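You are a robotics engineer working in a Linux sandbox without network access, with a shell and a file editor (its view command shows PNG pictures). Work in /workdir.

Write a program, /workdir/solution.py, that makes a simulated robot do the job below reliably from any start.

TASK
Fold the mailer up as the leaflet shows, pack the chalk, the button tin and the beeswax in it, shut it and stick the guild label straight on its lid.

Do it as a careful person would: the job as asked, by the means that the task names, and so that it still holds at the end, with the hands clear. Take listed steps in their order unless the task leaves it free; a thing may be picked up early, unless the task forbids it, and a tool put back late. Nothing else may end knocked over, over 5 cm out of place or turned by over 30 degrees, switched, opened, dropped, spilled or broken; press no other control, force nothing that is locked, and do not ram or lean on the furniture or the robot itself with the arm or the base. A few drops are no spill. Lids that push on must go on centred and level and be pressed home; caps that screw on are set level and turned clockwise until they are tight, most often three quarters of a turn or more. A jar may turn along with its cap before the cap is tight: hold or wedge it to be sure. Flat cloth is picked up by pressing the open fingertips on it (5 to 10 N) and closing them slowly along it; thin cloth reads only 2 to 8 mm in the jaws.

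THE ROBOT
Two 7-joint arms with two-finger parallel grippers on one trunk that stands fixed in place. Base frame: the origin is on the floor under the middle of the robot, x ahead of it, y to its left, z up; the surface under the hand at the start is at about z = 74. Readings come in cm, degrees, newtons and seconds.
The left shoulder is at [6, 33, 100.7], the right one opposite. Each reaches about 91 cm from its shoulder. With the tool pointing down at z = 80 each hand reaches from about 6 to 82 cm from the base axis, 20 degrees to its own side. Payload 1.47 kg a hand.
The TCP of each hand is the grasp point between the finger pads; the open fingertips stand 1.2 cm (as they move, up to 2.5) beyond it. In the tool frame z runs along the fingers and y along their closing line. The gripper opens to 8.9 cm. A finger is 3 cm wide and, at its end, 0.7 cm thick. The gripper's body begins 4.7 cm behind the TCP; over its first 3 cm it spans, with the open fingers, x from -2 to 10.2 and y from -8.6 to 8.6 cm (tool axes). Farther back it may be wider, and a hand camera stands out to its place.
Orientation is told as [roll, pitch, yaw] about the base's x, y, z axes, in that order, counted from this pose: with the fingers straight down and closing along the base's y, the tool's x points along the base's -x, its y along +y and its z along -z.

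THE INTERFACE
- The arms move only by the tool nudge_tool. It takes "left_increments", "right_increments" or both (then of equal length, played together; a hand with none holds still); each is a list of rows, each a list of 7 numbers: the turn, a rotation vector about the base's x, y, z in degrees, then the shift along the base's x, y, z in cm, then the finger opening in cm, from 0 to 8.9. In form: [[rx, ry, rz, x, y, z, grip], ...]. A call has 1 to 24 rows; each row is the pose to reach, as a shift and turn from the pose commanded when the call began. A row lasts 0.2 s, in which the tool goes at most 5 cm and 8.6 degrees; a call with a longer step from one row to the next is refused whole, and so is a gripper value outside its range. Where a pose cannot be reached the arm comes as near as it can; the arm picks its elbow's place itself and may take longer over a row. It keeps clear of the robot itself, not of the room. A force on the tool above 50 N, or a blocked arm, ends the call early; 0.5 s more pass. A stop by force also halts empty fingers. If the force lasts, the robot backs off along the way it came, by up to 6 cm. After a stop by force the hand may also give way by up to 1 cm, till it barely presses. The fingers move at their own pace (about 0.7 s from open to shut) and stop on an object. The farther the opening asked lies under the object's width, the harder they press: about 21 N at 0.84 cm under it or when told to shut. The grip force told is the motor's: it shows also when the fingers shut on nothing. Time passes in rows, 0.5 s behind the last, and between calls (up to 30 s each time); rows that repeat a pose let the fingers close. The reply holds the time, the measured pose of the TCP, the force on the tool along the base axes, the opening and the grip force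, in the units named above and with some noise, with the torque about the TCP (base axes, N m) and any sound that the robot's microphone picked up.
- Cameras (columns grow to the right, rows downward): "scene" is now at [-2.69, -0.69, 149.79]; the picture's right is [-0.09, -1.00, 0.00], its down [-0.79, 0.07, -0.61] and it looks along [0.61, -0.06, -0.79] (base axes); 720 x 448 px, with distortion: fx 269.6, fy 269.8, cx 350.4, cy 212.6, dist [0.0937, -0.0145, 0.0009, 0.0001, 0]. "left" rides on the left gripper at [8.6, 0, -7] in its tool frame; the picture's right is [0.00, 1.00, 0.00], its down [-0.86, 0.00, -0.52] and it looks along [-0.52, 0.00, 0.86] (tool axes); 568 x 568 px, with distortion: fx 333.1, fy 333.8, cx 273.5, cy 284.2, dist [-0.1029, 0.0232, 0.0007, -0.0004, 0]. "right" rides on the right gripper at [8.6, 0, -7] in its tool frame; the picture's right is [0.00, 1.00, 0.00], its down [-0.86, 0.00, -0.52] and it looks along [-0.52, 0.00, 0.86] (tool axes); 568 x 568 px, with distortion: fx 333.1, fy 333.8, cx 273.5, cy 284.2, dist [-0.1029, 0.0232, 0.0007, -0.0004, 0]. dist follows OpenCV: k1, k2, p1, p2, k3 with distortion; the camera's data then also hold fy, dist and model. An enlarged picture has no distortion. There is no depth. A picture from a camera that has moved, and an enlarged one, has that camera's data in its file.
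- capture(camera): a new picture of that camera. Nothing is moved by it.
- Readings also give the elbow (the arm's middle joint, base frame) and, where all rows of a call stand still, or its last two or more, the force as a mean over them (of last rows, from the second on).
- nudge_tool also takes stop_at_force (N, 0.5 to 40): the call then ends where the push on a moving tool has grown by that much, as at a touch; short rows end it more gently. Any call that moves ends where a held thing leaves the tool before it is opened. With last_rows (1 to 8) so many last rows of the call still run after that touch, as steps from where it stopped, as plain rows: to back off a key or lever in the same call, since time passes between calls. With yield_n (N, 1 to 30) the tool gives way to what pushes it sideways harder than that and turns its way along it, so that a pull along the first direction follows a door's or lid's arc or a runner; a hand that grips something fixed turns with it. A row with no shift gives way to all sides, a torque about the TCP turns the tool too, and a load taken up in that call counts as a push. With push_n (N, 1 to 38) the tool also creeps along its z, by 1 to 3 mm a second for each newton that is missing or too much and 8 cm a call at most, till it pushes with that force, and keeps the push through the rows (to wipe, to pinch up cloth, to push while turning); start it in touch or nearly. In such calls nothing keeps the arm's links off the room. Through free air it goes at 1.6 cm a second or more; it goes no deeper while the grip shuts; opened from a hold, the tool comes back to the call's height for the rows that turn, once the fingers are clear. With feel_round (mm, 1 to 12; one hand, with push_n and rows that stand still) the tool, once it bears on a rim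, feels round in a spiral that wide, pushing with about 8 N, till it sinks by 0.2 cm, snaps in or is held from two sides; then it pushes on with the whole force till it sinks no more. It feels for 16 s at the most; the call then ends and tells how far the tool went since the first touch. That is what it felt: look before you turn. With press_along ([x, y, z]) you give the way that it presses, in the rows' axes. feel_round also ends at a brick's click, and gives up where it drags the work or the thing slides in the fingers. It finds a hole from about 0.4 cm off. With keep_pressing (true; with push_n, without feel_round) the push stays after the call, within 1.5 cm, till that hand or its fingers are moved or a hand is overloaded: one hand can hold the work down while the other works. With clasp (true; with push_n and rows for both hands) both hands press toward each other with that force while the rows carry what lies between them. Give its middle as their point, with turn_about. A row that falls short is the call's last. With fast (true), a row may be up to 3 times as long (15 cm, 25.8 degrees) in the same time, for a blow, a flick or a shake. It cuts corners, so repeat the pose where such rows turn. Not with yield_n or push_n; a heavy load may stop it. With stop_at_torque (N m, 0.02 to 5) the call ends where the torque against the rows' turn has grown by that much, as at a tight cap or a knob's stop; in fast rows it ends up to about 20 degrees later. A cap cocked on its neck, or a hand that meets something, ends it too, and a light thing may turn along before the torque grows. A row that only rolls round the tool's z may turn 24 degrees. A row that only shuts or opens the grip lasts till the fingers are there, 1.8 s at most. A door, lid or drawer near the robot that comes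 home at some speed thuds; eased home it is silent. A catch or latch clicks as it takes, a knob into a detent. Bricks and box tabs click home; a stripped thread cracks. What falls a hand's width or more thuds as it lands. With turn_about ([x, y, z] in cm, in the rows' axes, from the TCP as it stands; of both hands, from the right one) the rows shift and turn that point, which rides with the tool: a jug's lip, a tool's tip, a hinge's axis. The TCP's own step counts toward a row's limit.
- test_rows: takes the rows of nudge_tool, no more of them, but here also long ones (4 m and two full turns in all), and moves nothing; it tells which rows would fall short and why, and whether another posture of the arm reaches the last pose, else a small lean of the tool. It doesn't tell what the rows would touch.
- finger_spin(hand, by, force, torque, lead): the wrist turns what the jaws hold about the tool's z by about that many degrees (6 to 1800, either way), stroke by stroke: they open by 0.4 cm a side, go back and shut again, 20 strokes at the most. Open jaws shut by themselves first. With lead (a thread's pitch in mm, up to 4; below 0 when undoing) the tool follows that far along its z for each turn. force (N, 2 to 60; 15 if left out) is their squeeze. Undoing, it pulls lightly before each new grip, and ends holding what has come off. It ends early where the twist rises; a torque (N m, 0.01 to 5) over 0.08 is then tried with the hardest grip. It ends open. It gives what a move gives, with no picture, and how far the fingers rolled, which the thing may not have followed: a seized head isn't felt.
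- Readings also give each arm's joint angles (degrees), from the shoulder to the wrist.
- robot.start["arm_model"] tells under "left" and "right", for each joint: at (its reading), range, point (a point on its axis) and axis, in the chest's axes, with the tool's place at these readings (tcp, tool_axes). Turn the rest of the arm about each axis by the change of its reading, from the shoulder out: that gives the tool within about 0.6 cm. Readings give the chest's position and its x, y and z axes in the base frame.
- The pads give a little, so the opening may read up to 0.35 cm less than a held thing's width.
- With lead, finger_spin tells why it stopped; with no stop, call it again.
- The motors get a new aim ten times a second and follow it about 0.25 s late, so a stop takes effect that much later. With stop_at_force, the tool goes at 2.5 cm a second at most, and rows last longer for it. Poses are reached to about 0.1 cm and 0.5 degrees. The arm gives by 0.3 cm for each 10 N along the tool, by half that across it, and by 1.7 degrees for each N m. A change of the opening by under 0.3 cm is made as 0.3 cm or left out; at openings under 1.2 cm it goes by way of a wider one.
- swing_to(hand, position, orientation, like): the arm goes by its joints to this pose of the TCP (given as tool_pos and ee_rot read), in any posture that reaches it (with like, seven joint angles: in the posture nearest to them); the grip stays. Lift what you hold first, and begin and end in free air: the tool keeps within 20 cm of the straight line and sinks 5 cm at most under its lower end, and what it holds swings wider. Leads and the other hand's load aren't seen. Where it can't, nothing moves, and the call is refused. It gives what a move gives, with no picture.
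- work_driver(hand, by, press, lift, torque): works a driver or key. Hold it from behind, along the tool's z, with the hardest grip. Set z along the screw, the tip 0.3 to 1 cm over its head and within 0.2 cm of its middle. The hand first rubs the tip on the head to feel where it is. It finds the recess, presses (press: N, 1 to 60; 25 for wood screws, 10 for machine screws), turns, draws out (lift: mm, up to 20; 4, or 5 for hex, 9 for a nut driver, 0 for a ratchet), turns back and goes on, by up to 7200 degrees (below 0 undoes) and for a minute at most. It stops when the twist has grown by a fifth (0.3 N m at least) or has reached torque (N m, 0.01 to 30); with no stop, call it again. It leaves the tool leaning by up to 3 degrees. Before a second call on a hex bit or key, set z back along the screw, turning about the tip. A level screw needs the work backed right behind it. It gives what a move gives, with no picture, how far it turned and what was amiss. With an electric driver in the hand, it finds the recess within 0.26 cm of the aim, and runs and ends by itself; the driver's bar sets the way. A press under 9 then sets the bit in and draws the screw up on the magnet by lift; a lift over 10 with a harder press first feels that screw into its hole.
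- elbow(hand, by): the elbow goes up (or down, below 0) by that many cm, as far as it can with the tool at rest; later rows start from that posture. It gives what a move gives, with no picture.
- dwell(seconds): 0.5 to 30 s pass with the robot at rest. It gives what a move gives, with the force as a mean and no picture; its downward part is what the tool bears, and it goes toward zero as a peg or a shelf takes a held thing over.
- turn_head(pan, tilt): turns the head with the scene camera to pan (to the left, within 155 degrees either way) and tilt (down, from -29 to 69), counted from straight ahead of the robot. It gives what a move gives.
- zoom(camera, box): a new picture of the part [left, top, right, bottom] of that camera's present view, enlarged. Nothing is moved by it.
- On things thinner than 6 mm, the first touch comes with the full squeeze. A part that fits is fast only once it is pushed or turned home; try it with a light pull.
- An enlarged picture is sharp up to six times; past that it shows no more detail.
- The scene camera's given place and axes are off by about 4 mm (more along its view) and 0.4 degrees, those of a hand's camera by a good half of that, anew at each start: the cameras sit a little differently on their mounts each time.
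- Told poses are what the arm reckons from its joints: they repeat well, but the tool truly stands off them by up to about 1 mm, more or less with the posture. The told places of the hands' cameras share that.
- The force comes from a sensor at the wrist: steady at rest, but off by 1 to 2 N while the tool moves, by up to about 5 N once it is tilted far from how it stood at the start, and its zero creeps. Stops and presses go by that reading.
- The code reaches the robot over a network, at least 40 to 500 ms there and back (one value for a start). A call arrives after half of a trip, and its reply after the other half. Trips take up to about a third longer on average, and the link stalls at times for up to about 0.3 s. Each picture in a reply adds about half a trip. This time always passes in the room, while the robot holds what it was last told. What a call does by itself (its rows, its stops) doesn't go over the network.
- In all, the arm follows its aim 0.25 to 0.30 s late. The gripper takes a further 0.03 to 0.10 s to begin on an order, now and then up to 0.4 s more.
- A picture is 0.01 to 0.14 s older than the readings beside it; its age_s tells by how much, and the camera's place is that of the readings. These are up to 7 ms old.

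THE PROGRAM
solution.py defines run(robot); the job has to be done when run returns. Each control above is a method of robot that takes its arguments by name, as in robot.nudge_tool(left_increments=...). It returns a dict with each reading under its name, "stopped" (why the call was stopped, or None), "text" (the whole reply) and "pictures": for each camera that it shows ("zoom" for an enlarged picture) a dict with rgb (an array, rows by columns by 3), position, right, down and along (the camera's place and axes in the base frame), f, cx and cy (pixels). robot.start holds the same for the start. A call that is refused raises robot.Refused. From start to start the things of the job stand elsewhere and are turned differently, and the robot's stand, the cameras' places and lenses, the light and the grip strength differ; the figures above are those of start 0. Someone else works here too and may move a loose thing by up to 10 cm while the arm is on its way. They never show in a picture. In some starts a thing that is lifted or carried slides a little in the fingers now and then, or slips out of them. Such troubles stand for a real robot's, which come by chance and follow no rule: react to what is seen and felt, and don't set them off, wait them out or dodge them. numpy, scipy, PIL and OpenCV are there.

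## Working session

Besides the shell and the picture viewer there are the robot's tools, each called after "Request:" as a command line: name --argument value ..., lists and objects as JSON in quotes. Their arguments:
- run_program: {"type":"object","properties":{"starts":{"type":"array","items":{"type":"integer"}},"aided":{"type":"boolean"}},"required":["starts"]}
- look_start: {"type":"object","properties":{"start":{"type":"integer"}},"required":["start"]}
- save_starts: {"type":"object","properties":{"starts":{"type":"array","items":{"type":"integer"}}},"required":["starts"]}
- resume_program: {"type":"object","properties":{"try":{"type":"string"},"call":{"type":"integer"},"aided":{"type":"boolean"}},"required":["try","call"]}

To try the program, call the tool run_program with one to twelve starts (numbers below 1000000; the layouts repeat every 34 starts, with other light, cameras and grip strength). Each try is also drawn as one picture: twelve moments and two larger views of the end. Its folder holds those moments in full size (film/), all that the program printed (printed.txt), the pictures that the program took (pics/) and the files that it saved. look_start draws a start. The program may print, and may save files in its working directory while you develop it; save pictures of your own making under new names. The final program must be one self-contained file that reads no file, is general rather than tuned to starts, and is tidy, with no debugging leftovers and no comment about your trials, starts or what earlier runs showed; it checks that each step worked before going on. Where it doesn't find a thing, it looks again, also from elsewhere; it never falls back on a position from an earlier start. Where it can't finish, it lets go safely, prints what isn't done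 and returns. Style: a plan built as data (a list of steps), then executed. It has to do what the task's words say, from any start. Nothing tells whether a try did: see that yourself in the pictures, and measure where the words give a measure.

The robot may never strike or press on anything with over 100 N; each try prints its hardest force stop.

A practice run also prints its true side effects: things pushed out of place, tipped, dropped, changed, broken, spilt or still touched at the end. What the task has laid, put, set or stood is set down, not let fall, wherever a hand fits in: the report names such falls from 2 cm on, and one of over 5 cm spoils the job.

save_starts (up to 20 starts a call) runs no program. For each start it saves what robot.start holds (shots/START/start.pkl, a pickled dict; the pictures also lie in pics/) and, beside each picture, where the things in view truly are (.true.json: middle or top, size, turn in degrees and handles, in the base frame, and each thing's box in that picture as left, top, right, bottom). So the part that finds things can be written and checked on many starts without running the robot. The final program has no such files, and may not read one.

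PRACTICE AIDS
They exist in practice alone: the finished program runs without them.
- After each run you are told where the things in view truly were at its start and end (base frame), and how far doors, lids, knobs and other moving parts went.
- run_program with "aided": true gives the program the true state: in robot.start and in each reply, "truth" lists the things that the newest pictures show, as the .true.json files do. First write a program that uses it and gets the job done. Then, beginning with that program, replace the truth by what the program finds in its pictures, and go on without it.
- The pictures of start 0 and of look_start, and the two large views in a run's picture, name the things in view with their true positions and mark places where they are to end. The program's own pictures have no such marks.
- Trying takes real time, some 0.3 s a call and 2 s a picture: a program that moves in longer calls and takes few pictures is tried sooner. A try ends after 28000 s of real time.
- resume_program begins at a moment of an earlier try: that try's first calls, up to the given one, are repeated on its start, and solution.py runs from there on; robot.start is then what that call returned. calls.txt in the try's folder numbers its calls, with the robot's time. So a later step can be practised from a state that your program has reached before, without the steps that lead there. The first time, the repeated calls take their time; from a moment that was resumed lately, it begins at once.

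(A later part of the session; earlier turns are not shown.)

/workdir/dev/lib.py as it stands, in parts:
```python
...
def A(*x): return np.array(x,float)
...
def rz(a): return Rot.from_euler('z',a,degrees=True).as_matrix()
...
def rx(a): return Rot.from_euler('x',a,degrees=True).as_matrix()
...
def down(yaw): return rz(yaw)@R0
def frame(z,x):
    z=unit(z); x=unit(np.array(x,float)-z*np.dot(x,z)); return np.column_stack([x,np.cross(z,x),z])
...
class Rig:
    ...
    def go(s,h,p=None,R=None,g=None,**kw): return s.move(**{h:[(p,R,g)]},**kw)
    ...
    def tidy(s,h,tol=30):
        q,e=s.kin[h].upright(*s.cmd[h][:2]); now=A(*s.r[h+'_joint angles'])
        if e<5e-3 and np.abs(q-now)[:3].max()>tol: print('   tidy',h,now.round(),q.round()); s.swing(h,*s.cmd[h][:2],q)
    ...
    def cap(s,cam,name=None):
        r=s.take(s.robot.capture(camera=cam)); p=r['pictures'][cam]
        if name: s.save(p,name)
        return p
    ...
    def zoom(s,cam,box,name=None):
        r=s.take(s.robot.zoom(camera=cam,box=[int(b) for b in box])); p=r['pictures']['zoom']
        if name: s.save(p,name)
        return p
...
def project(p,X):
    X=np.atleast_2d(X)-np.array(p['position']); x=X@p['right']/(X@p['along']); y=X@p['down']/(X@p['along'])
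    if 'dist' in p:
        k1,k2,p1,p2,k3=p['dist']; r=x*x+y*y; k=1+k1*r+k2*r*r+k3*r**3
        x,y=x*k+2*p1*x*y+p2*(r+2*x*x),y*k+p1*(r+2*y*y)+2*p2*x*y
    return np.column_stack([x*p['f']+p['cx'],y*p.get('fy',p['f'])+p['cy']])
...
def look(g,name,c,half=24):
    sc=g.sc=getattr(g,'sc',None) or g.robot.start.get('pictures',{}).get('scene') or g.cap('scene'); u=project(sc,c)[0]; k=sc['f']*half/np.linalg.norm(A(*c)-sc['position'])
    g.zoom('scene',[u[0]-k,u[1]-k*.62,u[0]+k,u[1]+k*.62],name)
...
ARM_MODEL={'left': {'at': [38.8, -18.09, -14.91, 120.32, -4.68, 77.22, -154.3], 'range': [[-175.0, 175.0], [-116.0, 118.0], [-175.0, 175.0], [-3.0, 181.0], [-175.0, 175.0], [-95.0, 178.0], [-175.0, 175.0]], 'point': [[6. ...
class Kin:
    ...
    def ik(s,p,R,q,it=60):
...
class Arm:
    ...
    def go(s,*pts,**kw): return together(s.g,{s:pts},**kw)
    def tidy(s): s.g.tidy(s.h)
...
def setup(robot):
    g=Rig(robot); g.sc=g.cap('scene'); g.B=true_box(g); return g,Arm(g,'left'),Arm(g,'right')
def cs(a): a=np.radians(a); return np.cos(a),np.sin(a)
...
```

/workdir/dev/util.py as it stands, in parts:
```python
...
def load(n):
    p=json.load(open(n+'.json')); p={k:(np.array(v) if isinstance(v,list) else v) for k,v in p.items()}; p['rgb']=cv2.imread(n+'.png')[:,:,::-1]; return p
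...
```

Request:
resume_program --try "041_start36" --call 120 --aided true

```text
start 36: the program ran to its end; ended at 371 s after 68 calls; force stops 0; side effects: none; picture: runs/042_start36/film.png
truly, at the start (base frame, cm): mailer middle [52.9, 1.6, 74.1], turned -90.0 degrees; chalk middle [74.9, 25.7, 74.8], turned -118.0 degrees; mailer inside top [53.3, 1.6, 74.3], turned -90.0 degrees; button tin middle [59.6, 41.2, 74.8], turned 105.0 degrees; beeswax middle [65.1, 22.5, 74.8], turned -157.0 degrees; guild label middle [55.4, -39.6, 81.6], turned -74.0 degrees; mailer right front ear middle [44.7, -9.6, 74.1], turned to -0.0 degrees (shut 90.0, open 0.0); mailer right outer wall middle [52.8, -10.8, 74.1], turned to -0.0 degrees (shut 90.0, open 0.0); mailer right wall top middle [52.7, -14.2, 74.1], turned to -0.0 degrees (shut 90.0, open 0.0); mailer right inner wall middle [52.7, -17.5, 74.1], turned to -0.0 degrees (shut 90.0, open 0.0); mailer front wall middle [44.7, 1.6, 74.1], turned to 0.0 degrees (shut 90.0, open 0.0); mailer right back ear middle [60.8, -9.7, 74.1], turned to 0.0 degrees (shut 90.0, open 0.0); mailer left inner wall middle [53.0, 20.7, 74.1], turned to -0.0 degrees (shut 90.0, open 0.0); mailer left wall top middle [53.0, 17.4, 74.1], turned to -0.0 degrees (shut 90.0, open 0.0); mailer left front ear middle [44.9, 12.9, 74.1], turned to -0.0 degrees (shut 90.0, open 0.0); mailer back wall middle [61.1, 1.5, 74.1], turned to -0.0 degrees (shut 90.0, open 0.0)
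truly, at the end (base frame, cm): mailer middle [46.1, 1.6, 74.1], turned -89.0 degrees; chalk middle [74.9, 25.7, 74.8], turned -118.0 degrees; mailer inside top [46.5, 1.6, 74.3], turned -89.0 degrees; button tin middle [59.6, 41.2, 74.8], turned 105.0 degrees; beeswax middle [65.1, 22.5, 74.8], turned -157.0 degrees; guild label middle [55.4, -39.6, 81.6], turned -74.0 degrees; mailer left wall top middle [46.0, 10.7, 80.2], turned to 92.9 degrees (shut 90.0, open 0.0); mailer left front ear middle [43.1, 10.6, 77.1], turned to 89.4 degrees (shut 90.0, open 0.0); mailer right wall top middle [46.2, -7.4, 80.3], turned to 90.0 degrees (shut 90.0, open 0.0); mailer left outer wall middle [46.0, 11.0, 77.2], turned to 89.6 degrees (shut 90.0, open 0.0); mailer left lid wing middle [46.1, 9.9, 77.9], turned to 89.0 degrees (shut 90.0, open 0.0); mailer left inner wall middle [46.0, 10.3, 77.2], turned to 86.4 degrees (shut 90.0, open 0.0); mailer right lid wing middle [46.3, -6.6, 77.8], turned to 89.0 degrees (shut 90.0, open 0.0); mailer right outer wall middle [46.2, -7.7, 77.2], turned to 89.5 degrees (shut 90.0, open 0.0); mailer left back ear middle [48.9, 10.7, 77.0], turned to 89.5 degrees (shut 90.0, open 0.0); mailer right inner wall middle [46.2, -7.0, 77.3], turned to 89.3 degrees (shut 90.0, open 0.0)
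truly, parts that move: mailer right front ear turns from 90 (shut) to 0 (open) degrees: -0 at the start, -0 to 90 on the way, 89.4 at the end; mailer right outer wall turns from 90 (shut) to 0 (open) degrees: -0 at the start, -0 to 90.4 on the way, 89.5 at the end; mailer right wall top turns from 90 (shut) to 0 (open) degrees: -0 at the start, -0 to 92.5 on the way, 90 at the end; mailer right inner wall turns from 90 (shut) to 0 (open) degrees: -0 at the start, -0 to 89.3 on the way, 89.3 at the end; mailer front wall turns from 90 (shut) to 0 (open) degrees: 0 at the start, 0 to 90.1 on the way, 89.2 at the end; mailer right back ear turns from 90 (shut) to 0 (open) degrees: 0 at the start, 0 to 0 on the way, 0 at the end; mailer left inner wall turns from 90 (shut) to 0 (open) degrees: -0 at the start, -0 to 108.9 on the way, 86.4 at the end; mailer left wall top turns from 90 (shut) to 0 (open) degrees: -0 at the start, -0 to 98.8 on the way, 92.9 at the end
lfe=90 liw=86 llw=89 low=90 lwt=95 rfe=89 riw=89 rlw=38 row=90 rwt=90 [46.1, 1.6, 74.3] -90.0 1
wing 90 [9.06, 3.91, 11.44] F [2.  1.8 3.9] fw=90 lbe=90 lfe=90 liw=86 llw=89 low=90 lwt=94 lid=4 riw=89 rlw=85 row=90 rwt=90 [46.1, 1.7, 74.3] -90.0 1
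wing 135 [5.68, 3.85, 11.39] F [0.7 1.1 3.5] fw=90 lbe=90 lfe=90 liw=86 llw=89 low=90 lwt=94 riw=89 rlw=139 rwt=90 tf=59 [46.2, 1.7, 74.2] -90.0 1
wing over [5.69, 4.56, 11.43] F [0.1 0.8 3.2] fw=90 lbe=90 lfe=90 liw=86 llw=89 low=90 lwt=94 lid=-0 riw=89 rlw=157 rwt=90 tf=59 [46.2, 1.7, 74.2] -90.0 1
 [5.71, 4.56, 11.43] F [0.2 1.3 3.2] fw=90 lbe=90 lfe=90 liw=86 llw=89 low=90 lwt=94 lid=-0 riw=89 rlw=157 rwt=90 tf=59 [46.2, 1.7, 74.2] -90.0 0
wing done [14.64, 3.88, 11.44] F [-0.4  1.4  3. ] bw=90 fw=90 lbe=90 lfe=90 liw=86 llw=89 low=90 lwt=94 riw=89 rlw=89 row=90 rwt=90 [46.2, 1.7, 74.1] -90.0 0
box [46.2  1.7] -89.5 lbe=89 lfe=89 liw=86 llw=89 low=90 lwt=93 lid=-1 rlw=89 rwt=90 tf=59
tuck 90 [2.96, 3.48, 16.38] F [-0.3 -0.3  1.9] bw=90 llw=89 lwt=93 lid=1 rfe=89 riw=89 rlw=89 row=90 rwt=90 tf=89 [46.2, 1.7, 74.2] -90.0 0
tuck 112 [2.95, 3.2, 14.8] F [-0.2 -0.3  3.6] bw=90 llw=89 lwt=93 lid=4 rfe=89 riw=89 rlw=89 row=90 rwt=90 tf=107 [46.3, 1.7, 74.1] -90.0 0
lid 67 [2.98, 0.65, 13.03] F [0.7 0.6 5.5] bw=91 fw=90 llw=89 lid=18 rfe=89 riw=89 rlw=89 row=90 rwt=90 tf=112 [46.3, 1.7, 74.1] -90.0 0
lid 45 [2.88, -1.23, 10.82] F [-1.1  0.1  4. ] bw=91 fw=90 llw=89 lid=41 rfe=89 riw=89 rlw=89 row=90 rwt=90 tf=116 [46.3, 1.7, 74.1] -90.0 0
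lid 26 [2.91, -2.25, 8.64] F [-2.2  0.7  2.6] bw=91 fw=90 llw=89 lid=61 rfe=89 riw=89 rlw=89 row=90 rwt=90 tf=113 [46.5, 1.7, 74.1] -90.0 0
top [2.99, -3.25, 9.43] F [0.7 1.4 4.1] bw=91 fw=89 llw=89 lid=61 rfe=89 riw=89 rlw=88 row=90 rwt=90 tf=105 [46.4, 1.6, 74.1] -90.0 0
8 [2.99, -4.19, 7.46] F [0.3 0.6 2.7] bw=91 fw=89 llw=89 lid=79 rfe=89 riw=89 rlw=89 row=90 rwt=90 tf=99 [46.1, 1.6, 74.1] -89.0 0
0 [2.97, -4.29, 6.47] F [0.  0.2 3.2] bw=91 fw=89 llw=89 lid=88 rfe=89 riw=89 rlw=89 row=90 rwt=90 tf=92 [46.1, 1.6, 74.1] -89.0 0
pressed [2.96, -4.3, 6.16] F [-0.3  0.7  2.3] bw=91 fw=89 llw=89 lid=91 rfe=89 riw=89 rlw=89 row=90 rwt=90 tf=89 [46.1, 1.6, 74.1] -89.0 0
let go [3.0, -4.28, 15.4] F [-0.2  0.5  0.2] bw=91 fw=89 lwt=93 lid=91 rfe=89 riw=89 rlw=89 row=90 rwt=90 tf=89 [46.1, 1.6, 74.1] -89.0 0
box [46.1  1.6] -89.4 lbe=90 lfe=89 liw=86 llw=89 low=90 lwt=93 riw=89 rlw=89 row=90 rwt=90
box [46.1  1.6] -89.4 lbe=90 lfe=89 liw=86 llw=89 low=90 lwt=93 riw=89 rlw=89 row=90 rwt=90
```

```bash
cd /workdir; dev/pr 042 170 | head -32; dev/sheet 042 3 520 w in shut; tail -8 runs/042_start36/calls.txt
```

```text
rim held [8.97, -1.6, 4.6] F [ 0.4 -1.1  6.4] bw=90 fw=90 lfe=89 liw=86 lwt=94 lid=0 rfe=90 riw=89 rlw=1 row=90 rwt=91 [46.1, 1.7, 74.1] -90.0 0
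0.96
box [46.1  1.7] -89.5 bw=90 fw=90 liw=86 lwt=94 lid=0 rfe=90 riw=89 rlw=1 row=90 rwt=91
forked [4.51, 5.22, 18.6] F [ 0.  -0.3 -0.1] bw=90 fw=90 llw=1 lwt=94 rfe=90 riw=89 rlw=1 row=90 rwt=91 [46.1, 1.8, 74.1] -90.0 0
tuck 30 [4.55, 3.91, 18.29] F [ 0.  -1.1  0.4] bw=90 fw=90 llw=1 lwt=94 lid=2 rfe=90 riw=89 rlw=1 row=90 rwt=92 tf=27 [46.3, 1.8, 74.2] -90.0 0
[ 22.  -3.  -7. 140.  92.  45.  16.]
tuck 60 [4.6, 3.08, 17.45] F [ 0.  -0.9  1.2] bw=90 fw=90 llw=1 lwt=94 lid=2 rfe=90 riw=89 rlw=1 row=90 rwt=92 tf=57 [46.3, 1.8, 74.2] -90.0 0
[ 22.  -3.  -6. 150. 124.  51. -37.]
tuck 85 [4.61, 2.83, 16.48] F [ 0.9 -1.   2. ] bw=90 fw=90 llw=1 lwt=94 lid=2 rfe=90 riw=89 rlw=1 row=90 rwt=92 tf=83 [46.3, 1.8, 74.2] -90.0 0
[ 20.   6.  -7. 155. 136.  74. -72.]
tuck 110 [4.63, 2.91, 15.44] F [ 0.6 -0.9  2. ] fw=90 liw=86 llw=1 lwt=94 lid=2 rfe=90 riw=89 rlw=1 row=90 rwt=92 tf=108 [46.3, 1.8, 74.1] -90.0 0
[  23.   25.  -14.  152.  136.  103. -100.]
tuck done [10.29, -0.29, 19.55] F [-0.1  0.3  0.2] bw=90 fw=90 llw=1 lwt=94 lid=2 rfe=90 riw=89 rlw=1 row=90 rwt=91 tf=59 [46.2, 1.7, 74.1] -90.0 0
   tidy left [  21.    3.  -33.  130.   62.   79. -134.] [ -12.    3.    0.  130.   60.   78. -133.]
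box [46.1  1.8] -89.5 bw=90 fw=90 liw=86 llw=1 lid=2 rfe=90 riw=89 rlw=1 row=90 rwt=92 tf=59
wing 60 [11.2, 2.46, 11.4] F [2.4 1.3 0.8] fw=90 lbe=90 liw=86 llw=38 low=90 lwt=94 rfe=90 riw=89 rlw=1 row=90 rwt=92 [45.9, 1.9, 74.3] -89.0 1
wing 90 [8.83, 3.85, 11.44] F [2.5 0.9 0.2] fw=90 lbe=90 liw=86 llw=88 low=90 lwt=94 rfe=90 riw=89 rlw=1 row=90 rwt=92 [46.0, 1.8, 74.3] -89.0 1
wing 135 [5.56, 3.87, 11.4] F [ 1.3 -0.3  0.4] lbe=89 liw=86 llw=140 lwt=94 lid=-1 rfe=90 riw=89 rlw=1 row=90 rwt=92 tf=59 [46.1, 1.8, 74.3] -89.0 1
wing over [5.51, 4.49, 11.38] F [ 1.4 -0.1  0.2] fw=90 lbe=90 llw=158 lwt=94 lid=-0 rfe=90 riw=89 rlw=1 row=90 rwt=92 tf=59 [46.1, 1.8, 74.3] -89.0 1
 [5.51, 4.5, 11.37] F [ 1.2  0.2 -0.1] fw=90 lbe=89 llw=158 lwt=94 lid=-0 rfe=90 riw=89 rlw=1 row=90 rwt=92 tf=59 [46.1, 1.8, 74.3] -90.0 1
wing done [14.45, 3.82, 11.35] F [ 0.  -0.2  0.2] bw=90 fw=90 lbe=89 llw=89 low=90 lwt=94 rfe=90 riw=89 rlw=1 row=90 rwt=92 [46.1, 1.8, 74.1] -90.0 0
   tidy left [ -20.  -30.   69.  163.    7.    5. -134.] [ 37. -13.   0. 157. -71.  22. -78.]
rim held [9.0, -1.62, 4.57] F [ 1.9 -1.8  6.3] lbe=90 lfe=90 liw=86 llw=89 low=90 lwt=94 rfe=90 riw=89 rlw=1 row=90 rwt=91 [46.1, 1.8, 74.1] -90.0 0
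0.96
   tidy right [  97.  -58.  -99.  134.   12.   42. -105.] [  -9.   13.    0.  128.   67.   76. -141.]
box [46.2  1.7] -89.5 bw=90 fw=90 lbe=90 lfe=90 liw=86 llw=89 low=90 lwt=94 lid=-1 rlw=1 rwt=90 tf=59
wing 60 [11.14, 2.52, 11.45] F [1.8 3.2 3.6] fw=90 lbe=90 lfe=90 liw=86 llw=89 low=90 lwt=95 rfe=89 riw=89 rlw=38 row=90 rwt=90 [46.1, 1.6, 74.3] -90.0 1
wing 90 [9.06, 3.91, 11.44] F [2.  1.8 3.9] fw=90 lbe=90 lfe=90 liw=86 llw=89 low=90 lwt=94 lid=4 riw=89 rlw=85 row=90 rwt=90 [46.1, 1.7, 74.3] -90.0 1
wing 135 [5.68, 3.85, 11.39] F [0.7 1.1 3.5] fw=90 lbe=90 lfe=90 liw=86 llw=89 low=90 lwt=94 riw=89 rlw=139 rwt=90 tf=59 [46.2, 1.7, 74.2] -90.0 1
wing over [5.69, 4.56, 11.43] F [0.1 0.8 3.2] fw=90 lbe=90 lfe=90 liw=86 llw=89 low=90 lwt=94 lid=-0 riw=89 rlw=157 rwt=90 tf=59 [46.2, 1.7, 74.2] -90.0 1
 [5.71, 4.56, 11.43] F [0.2 1.3 3.2] fw=90 lbe=90 lfe=90 liw=86 llw=89 low=90 lwt=94 lid=-0 riw=89 rlw=157 rwt=90 tf=59 [46.2, 1.7, 74.2] -90.0 0
wing done [14.64, 3.88, 11.44] F [-0.4  1.4  3. ] bw=90 fw=90 lbe=90 lfe=90 liw=86 llw=89 low=90 lwt=94 riw=89 rlw=89 row=90 rwt=90 [46.2, 1.7, 74.1] -90.0 0
/workdir/runs/042_start36 3
181 342.8 s nudge_tool
182 345.4 s dwell
183 348.1 s nudge_tool
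184 349.7 s nudge_tool
185 349.8 s capture
186 350.0 s zoom
187 370.7 s dwell
188 370.8 s capture
```

View /tmp/s.png

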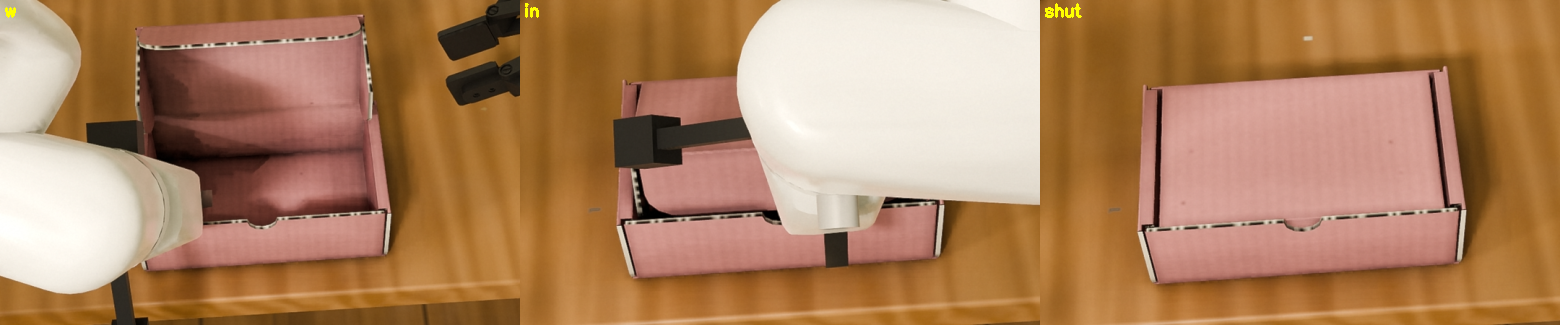

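```bash
cd /workdir; python3 - <<'EOF'
import json,glob
for f in sorted(glob.glob('shots/2/pics/*.true.json'))[:3]:
    d=json.load(open(f))
    for t in (d if isinstance(d,list) else d.get('things',d)):
        if 'wall' not in t['name'] and 'ear' not in t['name']: print(f[-22:],t)
EOF
ls pics runs/042_start36/pics | head -30; cat dev/util.py
cat > dev/e18.py <<'EOF'
def run(robot):
    g,L,R=setup(robot); t=g.truth['guild label']; print(t); c=A(*t['centre'])
    look(g,'f',c,12); look(g,'leaf',A(86,0,88),20)
    F=rz(t['yaw'])
    R.go((22,0,22,0,0,0,8.9)); R.tidy()
    Rr=F@down(90); g.go('right',c+F@A(0,-1,14),Rr); p=g.cap('right','r1'); u=project(p,c)[0]; g.zoom('right',[u[0]-130,u[1]-130,u[0]+130,u[1]+130],'r1z'); print(g.truth.get('guild label'))
    for k,(off,la) in enumerate((((0,-12,0),55),)):
        Rr=F@rx(la)@down(90); g.go('right',c+F@A(*off),Rr); g.cap('right','r2')
    print(g.r['right_joint angles'])
EOF
dev/mk dev/steps.py dev/e18.py
```

```text
ics/000_left.true.json {'name': 'mailer', 'centre': [52.9, 1.6, 74.1], 'size': [18.6, 10.3, 0.3], 'yaw': -90.0, 'tilt': 0, 'foot_top_z': [74.0, 74.3], 'box': [-34, 182, 91, 273]}
ics/000_left.true.json {'name': 'chalk', 'centre': [74.9, 25.7, 74.8], 'size': [5.8, 3.8, 1.7], 'yaw': -118.0, 'tilt': 0, 'foot_top_z': [74.0, 75.7], 'box': [199, 360, 249, 398]}
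ics/000_left.true.json {'name': 'mailer inside', 'top': [53.3, 1.6, 74.3], 'size': [14.2, 7.6], 'yaw': -90.0}
ics/000_left.true.json {'name': 'button tin', 'centre': [59.6, 41.2, 74.8], 'size': [4.6, 4.6, 1.7], 'yaw': 105.0, 'tilt': 0, 'foot_top_z': [74.0, 75.7], 'box': [330, 265, 372, 307]}
ics/000_left.true.json {'name': 'beeswax', 'centre': [65.1, 22.5, 74.8], 'size': [4.8, 4.2, 1.7], 'yaw': -157.0, 'tilt': 0, 'foot_top_z': [74.0, 75.7], 'box': [175, 305, 211, 342]}
ics/000_left.true.json {'name': 'guild label', 'centre': [55.4, -39.6, 81.6], 'size': [8.5, 6.0, 0.0], 'yaw': -74.0, 'tilt': 0, 'foot_top_z': [81.5, 81.6]}
ics/000_left.true.json {'name': 'label feeder', 'centre': [60.5, -38.1, 77.7], 'size': [12.0, 11.8, 7.5], 'yaw': -74.0, 'tilt': 0, 'foot_top_z': [74.0, 81.5]}
ics/000_left.true.json {'name': 'mailer right lid wing', 'centre': [69.0, -9.0, 74.1], 'handles': [[70.0, -11.2, 74.1]], 'moves': 'turns', 'axis': [-1.0, 0.01, 0.0], 'pivot': [68.9, -6.7, 74.1], 'now': 0.0, 'shut_open': [90.0, 0.0], 'box': [-34, 313, 5, 364]}
cs/000_right.true.json {'name': 'mailer', 'centre': [52.9, 1.6, 74.1], 'size': [18.6, 10.3, 0.3], 'yaw': -90.0, 'tilt': 0, 'foot_top_z': [74.0, 74.3], 'box': [397, 88, 579, 216]}
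cs/000_right.true.json {'name': 'chalk', 'centre': [74.9, 25.7, 74.8], 'size': [5.8, 3.8, 1.7], 'yaw': -118.0, 'tilt': 0, 'foot_top_z': [74.0, 75.7]}
cs/000_right.true.json {'name': 'mailer inside', 'top': [53.3, 1.6, 74.3], 'size': [14.2, 7.6], 'yaw': -90.0}
cs/000_right.true.json {'name': 'button tin', 'centre': [59.6, 41.2, 74.8], 'size': [4.6, 4.6, 1.7], 'yaw': 105.0, 'tilt': 0, 'foot_top_z': [74.0, 75.7]}
cs/000_right.true.json {'name': 'beeswax', 'centre': [65.1, 22.5, 74.8], 'size': [4.8, 4.2, 1.7], 'yaw': -157.0, 'tilt': 0, 'foot_top_z': [74.0, 75.7]}
cs/000_right.true.json {'name': 'guild label', 'centre': [55.4, -39.6, 81.6], 'size': [8.5, 6.0, 0.0], 'yaw': -74.0, 'tilt': 0, 'foot_top_z': [81.5, 81.6], 'box': [-34, 151, 89, 259]}
cs/000_right.true.json {'name': 'label feeder', 'centre': [60.5, -38.1, 77.7], 'size': [12.0, 11.8, 7.5], 'yaw': -74.0, 'tilt': 0, 'foot_top_z': [74.0, 81.5], 'box': [-32, 167, 174, 334]}
cs/000_right.true.json {'name': 'mailer right lid wing', 'centre': [69.0, -9.0, 74.1], 'handles': [[70.0, -11.2, 74.1]], 'moves': 'turns', 'axis': [-1.0, 0.01, 0.0], 'pivot': [68.9, -6.7, 74.1], 'now': 0.0, 'shut_open': [90.0, 0.0], 'box': [343, 266, 400, 334]}
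cs/000_scene.true.json {'name': 'mailer', 'centre': [52.9, 1.6, 74.1], 'size': [18.6, 10.3, 0.3], 'yaw': -90.0, 'tilt': 0, 'foot_top_z': [74.0, 74.3], 'box': [321, 222, 378, 249]}
cs/000_scene.true.json {'name': 'chalk', 'centre': [74.9, 25.7, 74.8], 'size': [5.8, 3.8, 1.7], 'yaw': -118.0, 'tilt': 0, 'foot_top_z': [74.0, 75.7], 'box': [280, 180, 298, 194]}
cs/000_scene.true.json {'name': 'mailer inside', 'top': [53.3, 1.6, 74.3], 'size': [14.2, 7.6], 'yaw': -90.0}
cs/000_scene.true.json {'name': 'button tin', 'centre': [59.6, 41.2, 74.8], 'size': [4.6, 4.6, 1.7], 'yaw': 105.0, 'tilt': 0, 'foot_top_z': [74.0, 75.7], 'box': [230, 210, 245, 222]}
cs/000_scene.true.json {'name': 'beeswax', 'centre': [65.1, 22.5, 74.8], 'size': [4.8, 4.2, 1.7], 'yaw': -157.0, 'tilt': 0, 'foot_top_z': [74.0, 75.7], 'box': [286, 200, 300, 212]}
cs/000_scene.true.json {'name': 'guild label', 'centre': [55.4, -39.6, 81.6], 'size': [8.5, 6.0, 0.0], 'yaw': -74.0, 'tilt': 0, 'foot_top_z': [81.5, 81.6], 'box': [461, 208, 496, 227]}
cs/000_scene.true.json {'name': 'label feeder', 'centre': [60.5, -38.1, 77.7], 'size': [12.0, 11.8, 7.5], 'yaw': -74.0, 'tilt': 0, 'foot_top_z': [74.0, 81.5], 'box': [439, 191, 493, 234]}
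cs/000_scene.true.json {'name': 'mailer right lid wing', 'centre': [69.0, -9.0, 74.1], 'handles': [[70.0, -11.2, 74.1]], 'moves': 'turns', 'axis': [-1.0, 0.01, 0.0], 'pivot': [68.9, -6.7, 74.1], 'now': 0.0, 'shut_open': [90.0, 0.0], 'box': [372, 192, 386, 210]}
pics:

runs/042_start36/pics:
161_zoom.json
161_zoom.png
162_scene.json
162_scene.png
169_scene.json
169_scene.png
183_scene.json
183_scene.png
202_scene.json
202_scene.png
210_zoom.json
210_zoom.png
215_scene.json
215_scene.png
223_zoom.json
223_zoom.png
232_scene.json
232_scene.png
233_zoom.json
233_zoom.png
236_scene.json
236_scene.png
import sys; sys.path.insert(0,'/workdir/dev')
from lib import *
def load(n):
    p=json.load(open(n+'.json')); p={k:(np.array(v) if isinstance(v,list) else v) for k,v in p.items()}; p['rgb']=cv2.imread(n+'.png')[:,:,::-1]; return p
def ortho(p,c,yaw,ur,vr,z,res=20):
    u=np.arange(ur[0],ur[1],1/res); v=np.arange(vr[1],vr[0],-1/res); U,V=np.meshgrid(u,v)
    X=np.stack([U,V,0*U],-1).reshape(-1,3)@rz(yaw).T+[c[0],c[1],z]
    q=project(p,X).reshape(*U.shape,2).astype(np.float32)
    return cv2.remap(np.ascontiguousarray(p['rgb'][:,:,::-1]),q[...,0],q[...,1],cv2.INTER_CUBIC)
def grid(im,ur,vr,res,stp=1):
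    for u in range(int(ur[0]),int(ur[1])+1,stp):
        x=int((u-ur[0])*res); cv2.putText(im,str(u),(x-6,10),0,.35,(255,255,255))
        for v in range(int(vr[0]),int(vr[1])+1,stp):
            y=int((vr[1]-v)*res); cv2.circle(im,(x,y),1,(255,0,0) if u%5 or v%5 else (0,255,0),-1)
    for v in range(int(vr[0]),int(vr[1])+1,stp): cv2.putText(im,str(v),(0,int((vr[1]-v)*res)+4),0,.35,(255,255,255))
    return im
def sheet(names,out,cols=3,w=480):
    ims=[]
    for n in names:
        im=cv2.imread(n); im=cv2.resize(im,(w,int(w*im.shape[0]/im.shape[1])),interpolation=cv2.INTER_AREA)
        cv2.putText(im,n.split('/')[-1][:-4],(4,16),0,.55,(0,255,255),2); ims.append(im)
    rows=[]
    for i in range(0,len(ims),cols):
        r=ims[i:i+cols]; h=max(x.shape[0] for x in r)
        r=[np.pad(x,((0,h-x.shape[0]),(0,0),(0,0))) for x in r]; r=np.hstack(r); rows.append(np.pad(r,((0,0),(0,cols*w-r.shape[1]),(0,0))))
    cv2.imwrite(out,np.vstack(rows))
ok
```

Request:
resume_program --try "042_start36" --call 186 --aided true

```text
start 36: the program ran to its end; ended at 359 s after 9 calls; force stops 0; side effects: none; picture: runs/043_start36/film.png
truly, at the start (base frame, cm): mailer middle [52.9, 1.6, 74.1], turned -90.0 degrees; chalk middle [74.9, 25.7, 74.8], turned -118.0 degrees; mailer inside top [53.3, 1.6, 74.3], turned -90.0 degrees; button tin middle [59.6, 41.2, 74.8], turned 105.0 degrees; beeswax middle [65.1, 22.5, 74.8], turned -157.0 degrees; guild label middle [55.4, -39.6, 81.6], turned -74.0 degrees; mailer right front ear middle [44.7, -9.6, 74.1], turned to -0.0 degrees (shut 90.0, open 0.0); mailer right outer wall middle [52.8, -10.8, 74.1], turned to -0.0 degrees (shut 90.0, open 0.0); mailer right wall top middle [52.7, -14.2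, 74.1], turned to -0.0 degrees (shut 90.0, open 0.0); mailer right inner wall middle [52.7, -17.5, 74.1], turned to -0.0 degrees (shut 90.0, open 0.0); mailer front wall middle [44.7, 1.6, 74.1], turned to 0.0 degrees (shut 90.0, open 0.0); mailer right back ear middle [60.8, -9.7, 74.1], turned to 0.0 degrees (shut 90.0, open 0.0); mailer left inner wall middle [53.0, 20.7, 74.1], turned to -0.0 degrees (shut 90.0, open 0.0); mailer left wall top middle [53.0, 17.4, 74.1], turned to -0.0 degrees (shut 90.0, open 0.0); mailer left front ear middle [44.9, 12.9, 74.1], turned to -0.0 degrees (shut 90.0, open 0.0); mailer back wall middle [61.1, 1.5, 74.1], turned to -0.0 degrees (shut 90.0, open 0.0)
truly, at the end (base frame, cm): mailer middle [46.1, 1.6, 74.1], turned -89.0 degrees; chalk middle [74.9, 25.7, 74.8], turned -118.0 degrees; button tin middle [59.6, 41.2, 74.8], turned 105.0 degrees; beeswax middle [65.1, 22.5, 74.8], turned -157.0 degrees; guild label middle [55.4, -39.6, 81.6], turned -74.0 degrees; mailer left wall top middle [46.0, 10.7, 80.2], turned to 92.9 degrees (shut 90.0, open 0.0); label feeder middle [60.5, -38.1, 77.7], turned -74.0 degrees; mailer left front ear middle [43.1, 10.6, 77.1], turned to 89.4 degrees (shut 90.0, open 0.0); mailer left outer wall middle [46.0, 11.0, 77.2], turned to 89.6 degrees (shut 90.0, open 0.0); mailer left lid wing middle [46.1, 9.9, 77.9], turned to 89.0 degrees (shut 90.0, open 0.0); mailer left inner wall middle [46.0, 10.3, 77.2], turned to 86.4 degrees (shut 90.0, open 0.0); mailer front wall middle [40.9, 1.6, 77.2], turned to 89.2 degrees (shut 90.0, open 0.0); mailer tuck flap middle [41.2, 1.6, 77.2], turned to 88.8 degrees (shut 90.0, open 0.0); mailer lid middle [46.1, 1.6, 80.1], turned to 90.8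 degrees (shut 90.0, open 0.0); mailer back wall middle [51.2, 1.7, 77.2], turned to 91.2 degrees (shut 90.0, open 0.0); mailer right wall top middle [46.2, -7.4, 80.3], turned to 90.0 degrees (shut 90.0, open 0.0)
truly, parts that move: mailer right front ear turns from 90 (shut) to 0 (open) degrees: -0 at the start, -0 to 90 on the way, 89.4 at the end; mailer right outer wall turns from 90 (shut) to 0 (open) degrees: -0 at the start, -0 to 90.4 on the way, 89.5 at the end; mailer right wall top turns from 90 (shut) to 0 (open) degrees: -0 at the start, -0 to 91.8 on the way, 90 at the end; mailer right inner wall turns from 90 (shut) to 0 (open) degrees: -0 at the start, -0 to 89.3 on the way, 89.3 at the end; mailer front wall turns from 90 (shut) to 0 (open) degrees: 0 at the start, 0 to 90.1 on the way, 89.2 at the end; mailer right back ear turns from 90 (shut) to 0 (open) degrees: 0 at the start, 0 to 0 on the way, 0 at the end; mailer left inner wall turns from 90 (shut) to 0 (open) degrees: -0 at the start, -0 to 86.4 on the way, 86.4 at the end; mailer left wall top turns from 90 (shut) to 0 (open) degrees: -0 at the start, -0 to 94.6 on the way, 92.9 at the end
{'name': 'guild label', 'centre': [55.4, -39.6, 81.6], 'size': [8.5, 6.0, 0.0], 'yaw': -74.0, 'tilt': 0, 'foot_top_z': [81.5, 81.6]}
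{'name': 'guild label', 'centre': [55.4, -39.6, 81.6], 'size': [8.5, 6.0, 0.0], 'yaw': -74.0, 'tilt': 0, 'foot_top_z': [81.5, 81.6]}
[50.8, -72.9, -113.8, 152.6, -135.8, 10.7, -144.1]
```

```bash
cd /workdir; dev/sheet 043 3 600 f r1z r2; cp /tmp/s.png /tmp/s1.png; python3 - <<'EOF'
import cv2
im=cv2.imread('/workdir/runs/043_start36/leaf.png'); print(im.shape); cv2.imwrite('/tmp/s2.png',cv2.resize(im,None,fx=1.6,fy=1.6,interpolation=cv2.INTER_CUBIC))
EOF
```

```text
/workdir/runs/043_start36 3
(450, 720, 3)
```

View /tmp/s1.png

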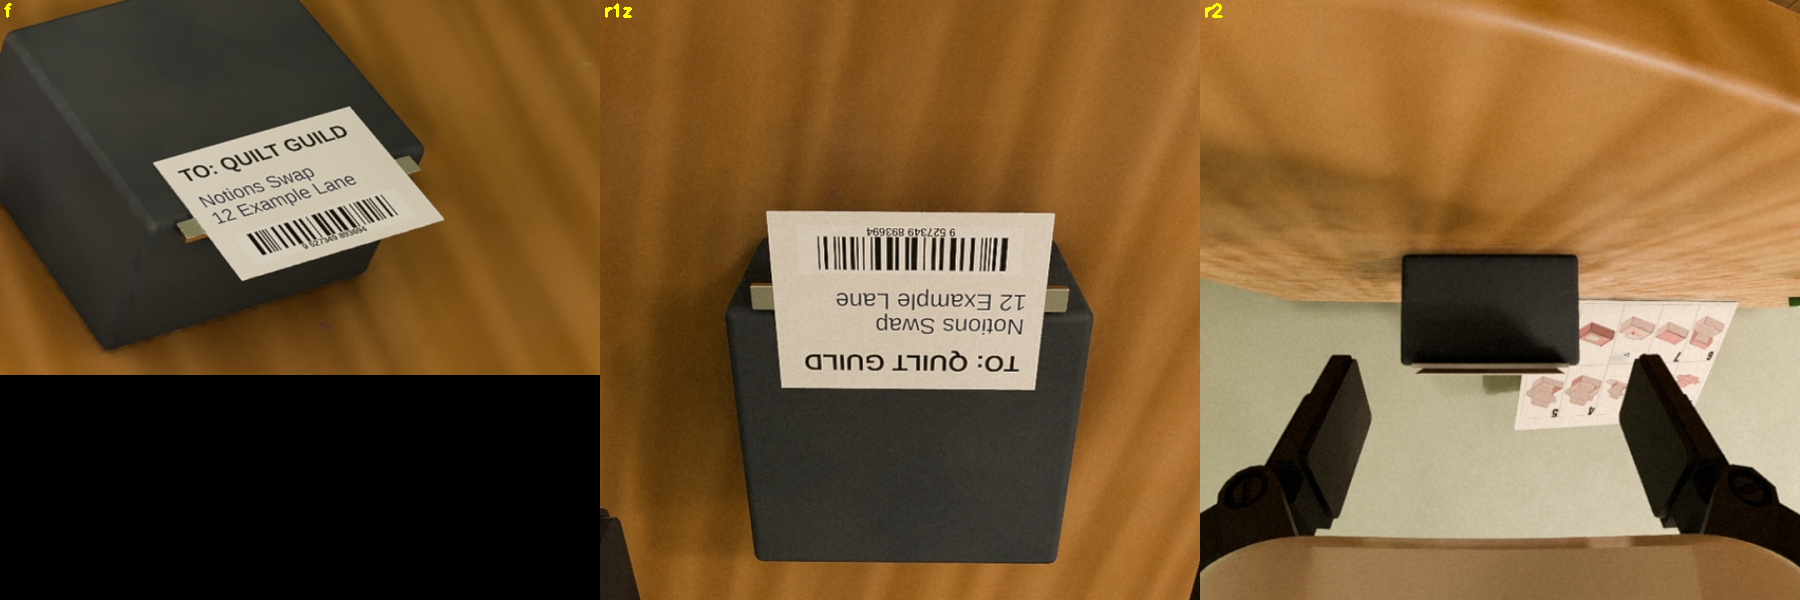

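View /tmp/s2.png

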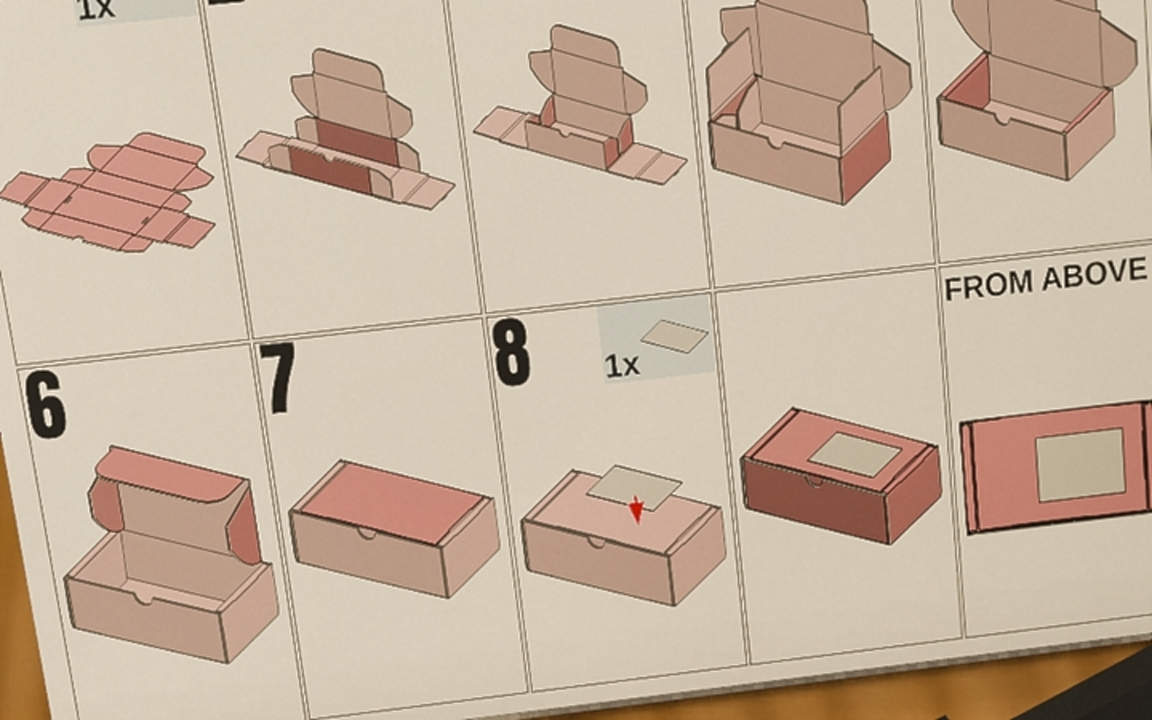

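```bash
cd /workdir; cat > dev/layouts.py <<'EOF'
import json,glob
def layout(i):
    out={}
    for f in sorted(glob.glob(f'/workdir/shots/{i}/pics/*.true.json')):
        d=json.load(open(f))
        for t in (d if isinstance(d,list) else d.get('things',d)): out.setdefault(t['name'],t)
    return out
EOF
cat > /tmp/k.py <<'EOF'
import sys; sys.path.insert(0,'/workdir/dev')
from lib import *
from layouts import layout
k=Kin(ARM_MODEL['right'],A(0,0,100.71))
def sol(p,R):
    best=None
    for seed in ([0,0,0,130,0,0,0],[0,0,0,150,0,-60,90],[0,0,0,150,170,60,90],[0,0,0,150,-170,60,-90],[20,20,0,140,90,60,0],[20,20,0,140,-90,60,0],[-30,30,50,140,-90,60,0],[30,30,-50,140,90,60,0],[-30,30,60,140,0,-50,0]):
        q,e=k.ik(p,R,np.radians(seed))
        if e<3e-3:
            m=np.degrees(np.minimum(q-k.lim[:,0],k.lim[:,1]-q)).min()
            if best is None or m>best[0]: best=(m,np.degrees(q).round().astype(int).tolist())
    return best
def pose(c,yaw,pitch,side,az=0,u=0):
    F=rz(yaw); z=rz(az)@A(0,cs(pitch)[0],-cs(pitch)[1]); R=F@frame(z,rz(az)@A(side,0,0)); tip=A(*c)+F@A(u,-2,0); return tip-R[:,2]*2.45,R
for i in range(34):
    T=layout(i); t=T['guild label']; m=T['mailer']
    print(i,t['centre'],t['yaw'],*[(lambda b: f'{b[0]:.0f}' if b else 'X')(sol(*pose(t['centre'],t['yaw'],p,s))) for p in (15,30) for s in (1,-1)],'| box',m['centre'][:2],m['yaw'],'|',*[np.round(T[n]['centre'][:2]).astype(int).tolist() for n in ('chalk','button tin','beeswax') if n in T])
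for p in (15,30,45):
    for s in (1,-1): print(p,s,sol(*pose((46,0,81.7),-90,p,s)))
EOF
python3 /tmp/k.py
```

```text
0 [62.0, -37.9, 81.6] -72.0 38 38 43 43 | box [55.6, -10.1] -36.0 | [67, 31] [47, 19] [52, 32]
1 [56.8, -37.8, 81.6] -94.0 6 0 23 23 | box [56.4, -10.1] -126.0 | [75, 16] [57, 23] [82, 11]
2 [55.4, -39.6, 81.6] -74.0 28 27 31 31 | box [52.9, 1.6] -90.0 | [75, 26] [60, 41] [65, 22]
3 [64.5, -30.7, 81.6] -118.0 47 49 50 52 | box [54.0, -1.5] -83.0 | [51, 29] [70, 24] [74, 17]
4 [53.0, -34.1, 81.6] -89.0 1 2 16 16 | box [56.6, 5.3] -171.0 | [49, 29] [54, 44] [59, 33]
5 [58.7, -38.4, 81.6] -91.0 13 6 26 27 | box [60.5, -4.8] 125.0 | [64, 30] [77, 28] [51, 29]
6 [56.3, -35.9, 81.6] -99.0 8 7 22 23 | box [52.2, -0.5] -60.0 | [86, 20] [50, 29] [75, 37]
7 [63.1, -42.0, 81.6] -83.0 35 25 35 38 | box [53.4, 4.1] -105.0 | [80, 17] [69, 18] [48, 26]
8 [63.5, -26.7, 81.6] -126.0 53 54 49 54 | box [58.0, 6.8] -128.0 | [66, 45] [74, 35] [52, 28]
9 [71.5, -33.6, 81.6] -107.0 27 34 46 51 | box [58.3, 2.2] 43.0 | [66, 34] [70, 26] [80, 31]
10 [54.2, -42.4, 81.6] -87.0 22 22 27 26 | box [60.6, -6.2] 8.0 | [73, 30] [47, 31] [47, 22]
11 [71.0, -35.1, 81.6] -108.0 26 33 46 50 | box [46.7, -9.6] -100.0 | [78, -2] [51, 22] [69, 18]
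12 [60.8, -34.6, 81.6] -83.0 22 13 30 31 | box [56.9, -1.2] -97.0 | [78, 15] [74, 23] [56, 33]
13 [66.6, -30.2, 81.6] -80.0 27 20 41 40 | box [60.9, 4.7] -175.0 | [72, 30] [47, 29] [61, 27]
14 [51.2, -29.5, 81.6] -96.0 14 14 19 19 | box [52.7, 9.4] -96.0 | [62, 39] [77, 30] [82, 21]
15 [60.5, -34.5, 81.6] -91.0 10 6 28 29 | box [60.8, -3.0] 64.0 | [62, 43] [59, 22] [79, 30]
16 [61.3, -35.5, 81.6] -95.0 7 10 30 30 | box [59.7, 9.7] -156.0 | [65, 35] [57, 32] [77, 32]
17 [55.3, -38.9, 81.6] -55.0 51 38 38 48 | box [57.2, 5.5] -83.0 | [68, 37] [67, 27] [83, 27]
18 [58.2, -39.4, 81.6] -98.0 5 3 25 25 | box [70.6, -10.2] 99.0 | [59, 31] [77, 24] [66, 22]
19 [71.6, -40.0, 81.6] -88.0 34 28 49 50 | box [54.1, -11.5] -127.0 | [58, 26] [54, 38] [50, 9]
20 [53.4, -43.4, 81.6] -87.0 23 21 27 27 | box [54.7, -9.4] -122.0 | [77, 14] [54, 22] [64, 16]
21 [60.1, -30.8, 81.6] -101.0 22 21 31 30 | box [55.7, 3.9] -121.0 | [80, 24] [51, 26] [50, 34]
22 [57.1, -37.9, 81.6] -91.0 10 5 23 24 | box [54.4, 4.9] -156.0 | [52, 28] [75, 31] [55, 41]
23 [56.3, -35.8, 81.6] -121.0 31 31 33 34 | box [57.3, 6.7] -105.0 | [74, 31] [58, 36] [74, 23]
24 [78.1, -39.1, 81.6] -82.0 42 42 59 57 | box [67.9, -4.9] 132.0 | [77, 39] [64, 36] [57, 22]
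25 [64.7, -28.2, 81.6] -85.0 16 13 37 37 | box [55.3, 1.7] -78.0 | [65, 43] [44, 19] [46, 36]
26 [71.0, -28.6, 81.6] -92.0 22 30 45 48 | box [62.0, 3.9] 178.0 | [72, 23] [43, 16] [49, 34]
27 [65.6, -43.4, 81.6] -66.0 53 52 55 55 | box [60.8, -7.5] -110.0 | [53, 30] [55, 16] [72, 18]
28 [53.4, -38.8, 81.6] -118.0 23 23 27 27 | box [53.1, -5.9] 29.0 | [56, 25] [44, 36] [73, 23]
29 [71.7, -35.4, 81.6] -52.0 66 55 69 60 | box [47.7, 6.0] -91.0 | [75, 30] [49, 36] [61, 28]
30 [64.0, -34.5, 81.6] -68.0 41 38 45 45 | box [53.2, -3.1] -55.0 | [73, 24] [49, 30] [58, 39]
31 [57.1, -34.0, 81.6] -54.0 37 37 38 44 | box [57.4, -5.3] -118.0 | [66, 29] [55, 31] [78, 12]
32 [62.7, -33.0, 81.6] -67.0 38 38 44 44 | box [51.1, -4.8] -112.0 | [53, 36] [44, 23] [74, 27]
33 [47.6, -47.0, 81.6] -112.0 4 4 11 11 | box [64.7, -16.5] 57.0 | [58, 13] [49, 29] [70, 13]
15 1 (np.float64(40.21960866666988), [49, 23, 17, 141, -111, 74, -109])
15 -1 (np.float64(40.11738676116573), [45, 23, 21, 141, -112, 76, 70])
30 1 (np.float64(42.74484301397409), [-60, -53, 132, 132, 98, -24, 78])
30 -1 (np.float64(40.69909537128706), [38, 14, 21, 140, -105, 54, 58])
45 1 (np.float64(37.462972977223146), [36, 34, 35, 126, 86, -58, 53])
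45 -1 (np.float64(43.356988048989166), [32, 10, 19, 138, -90, 36, 40])
```

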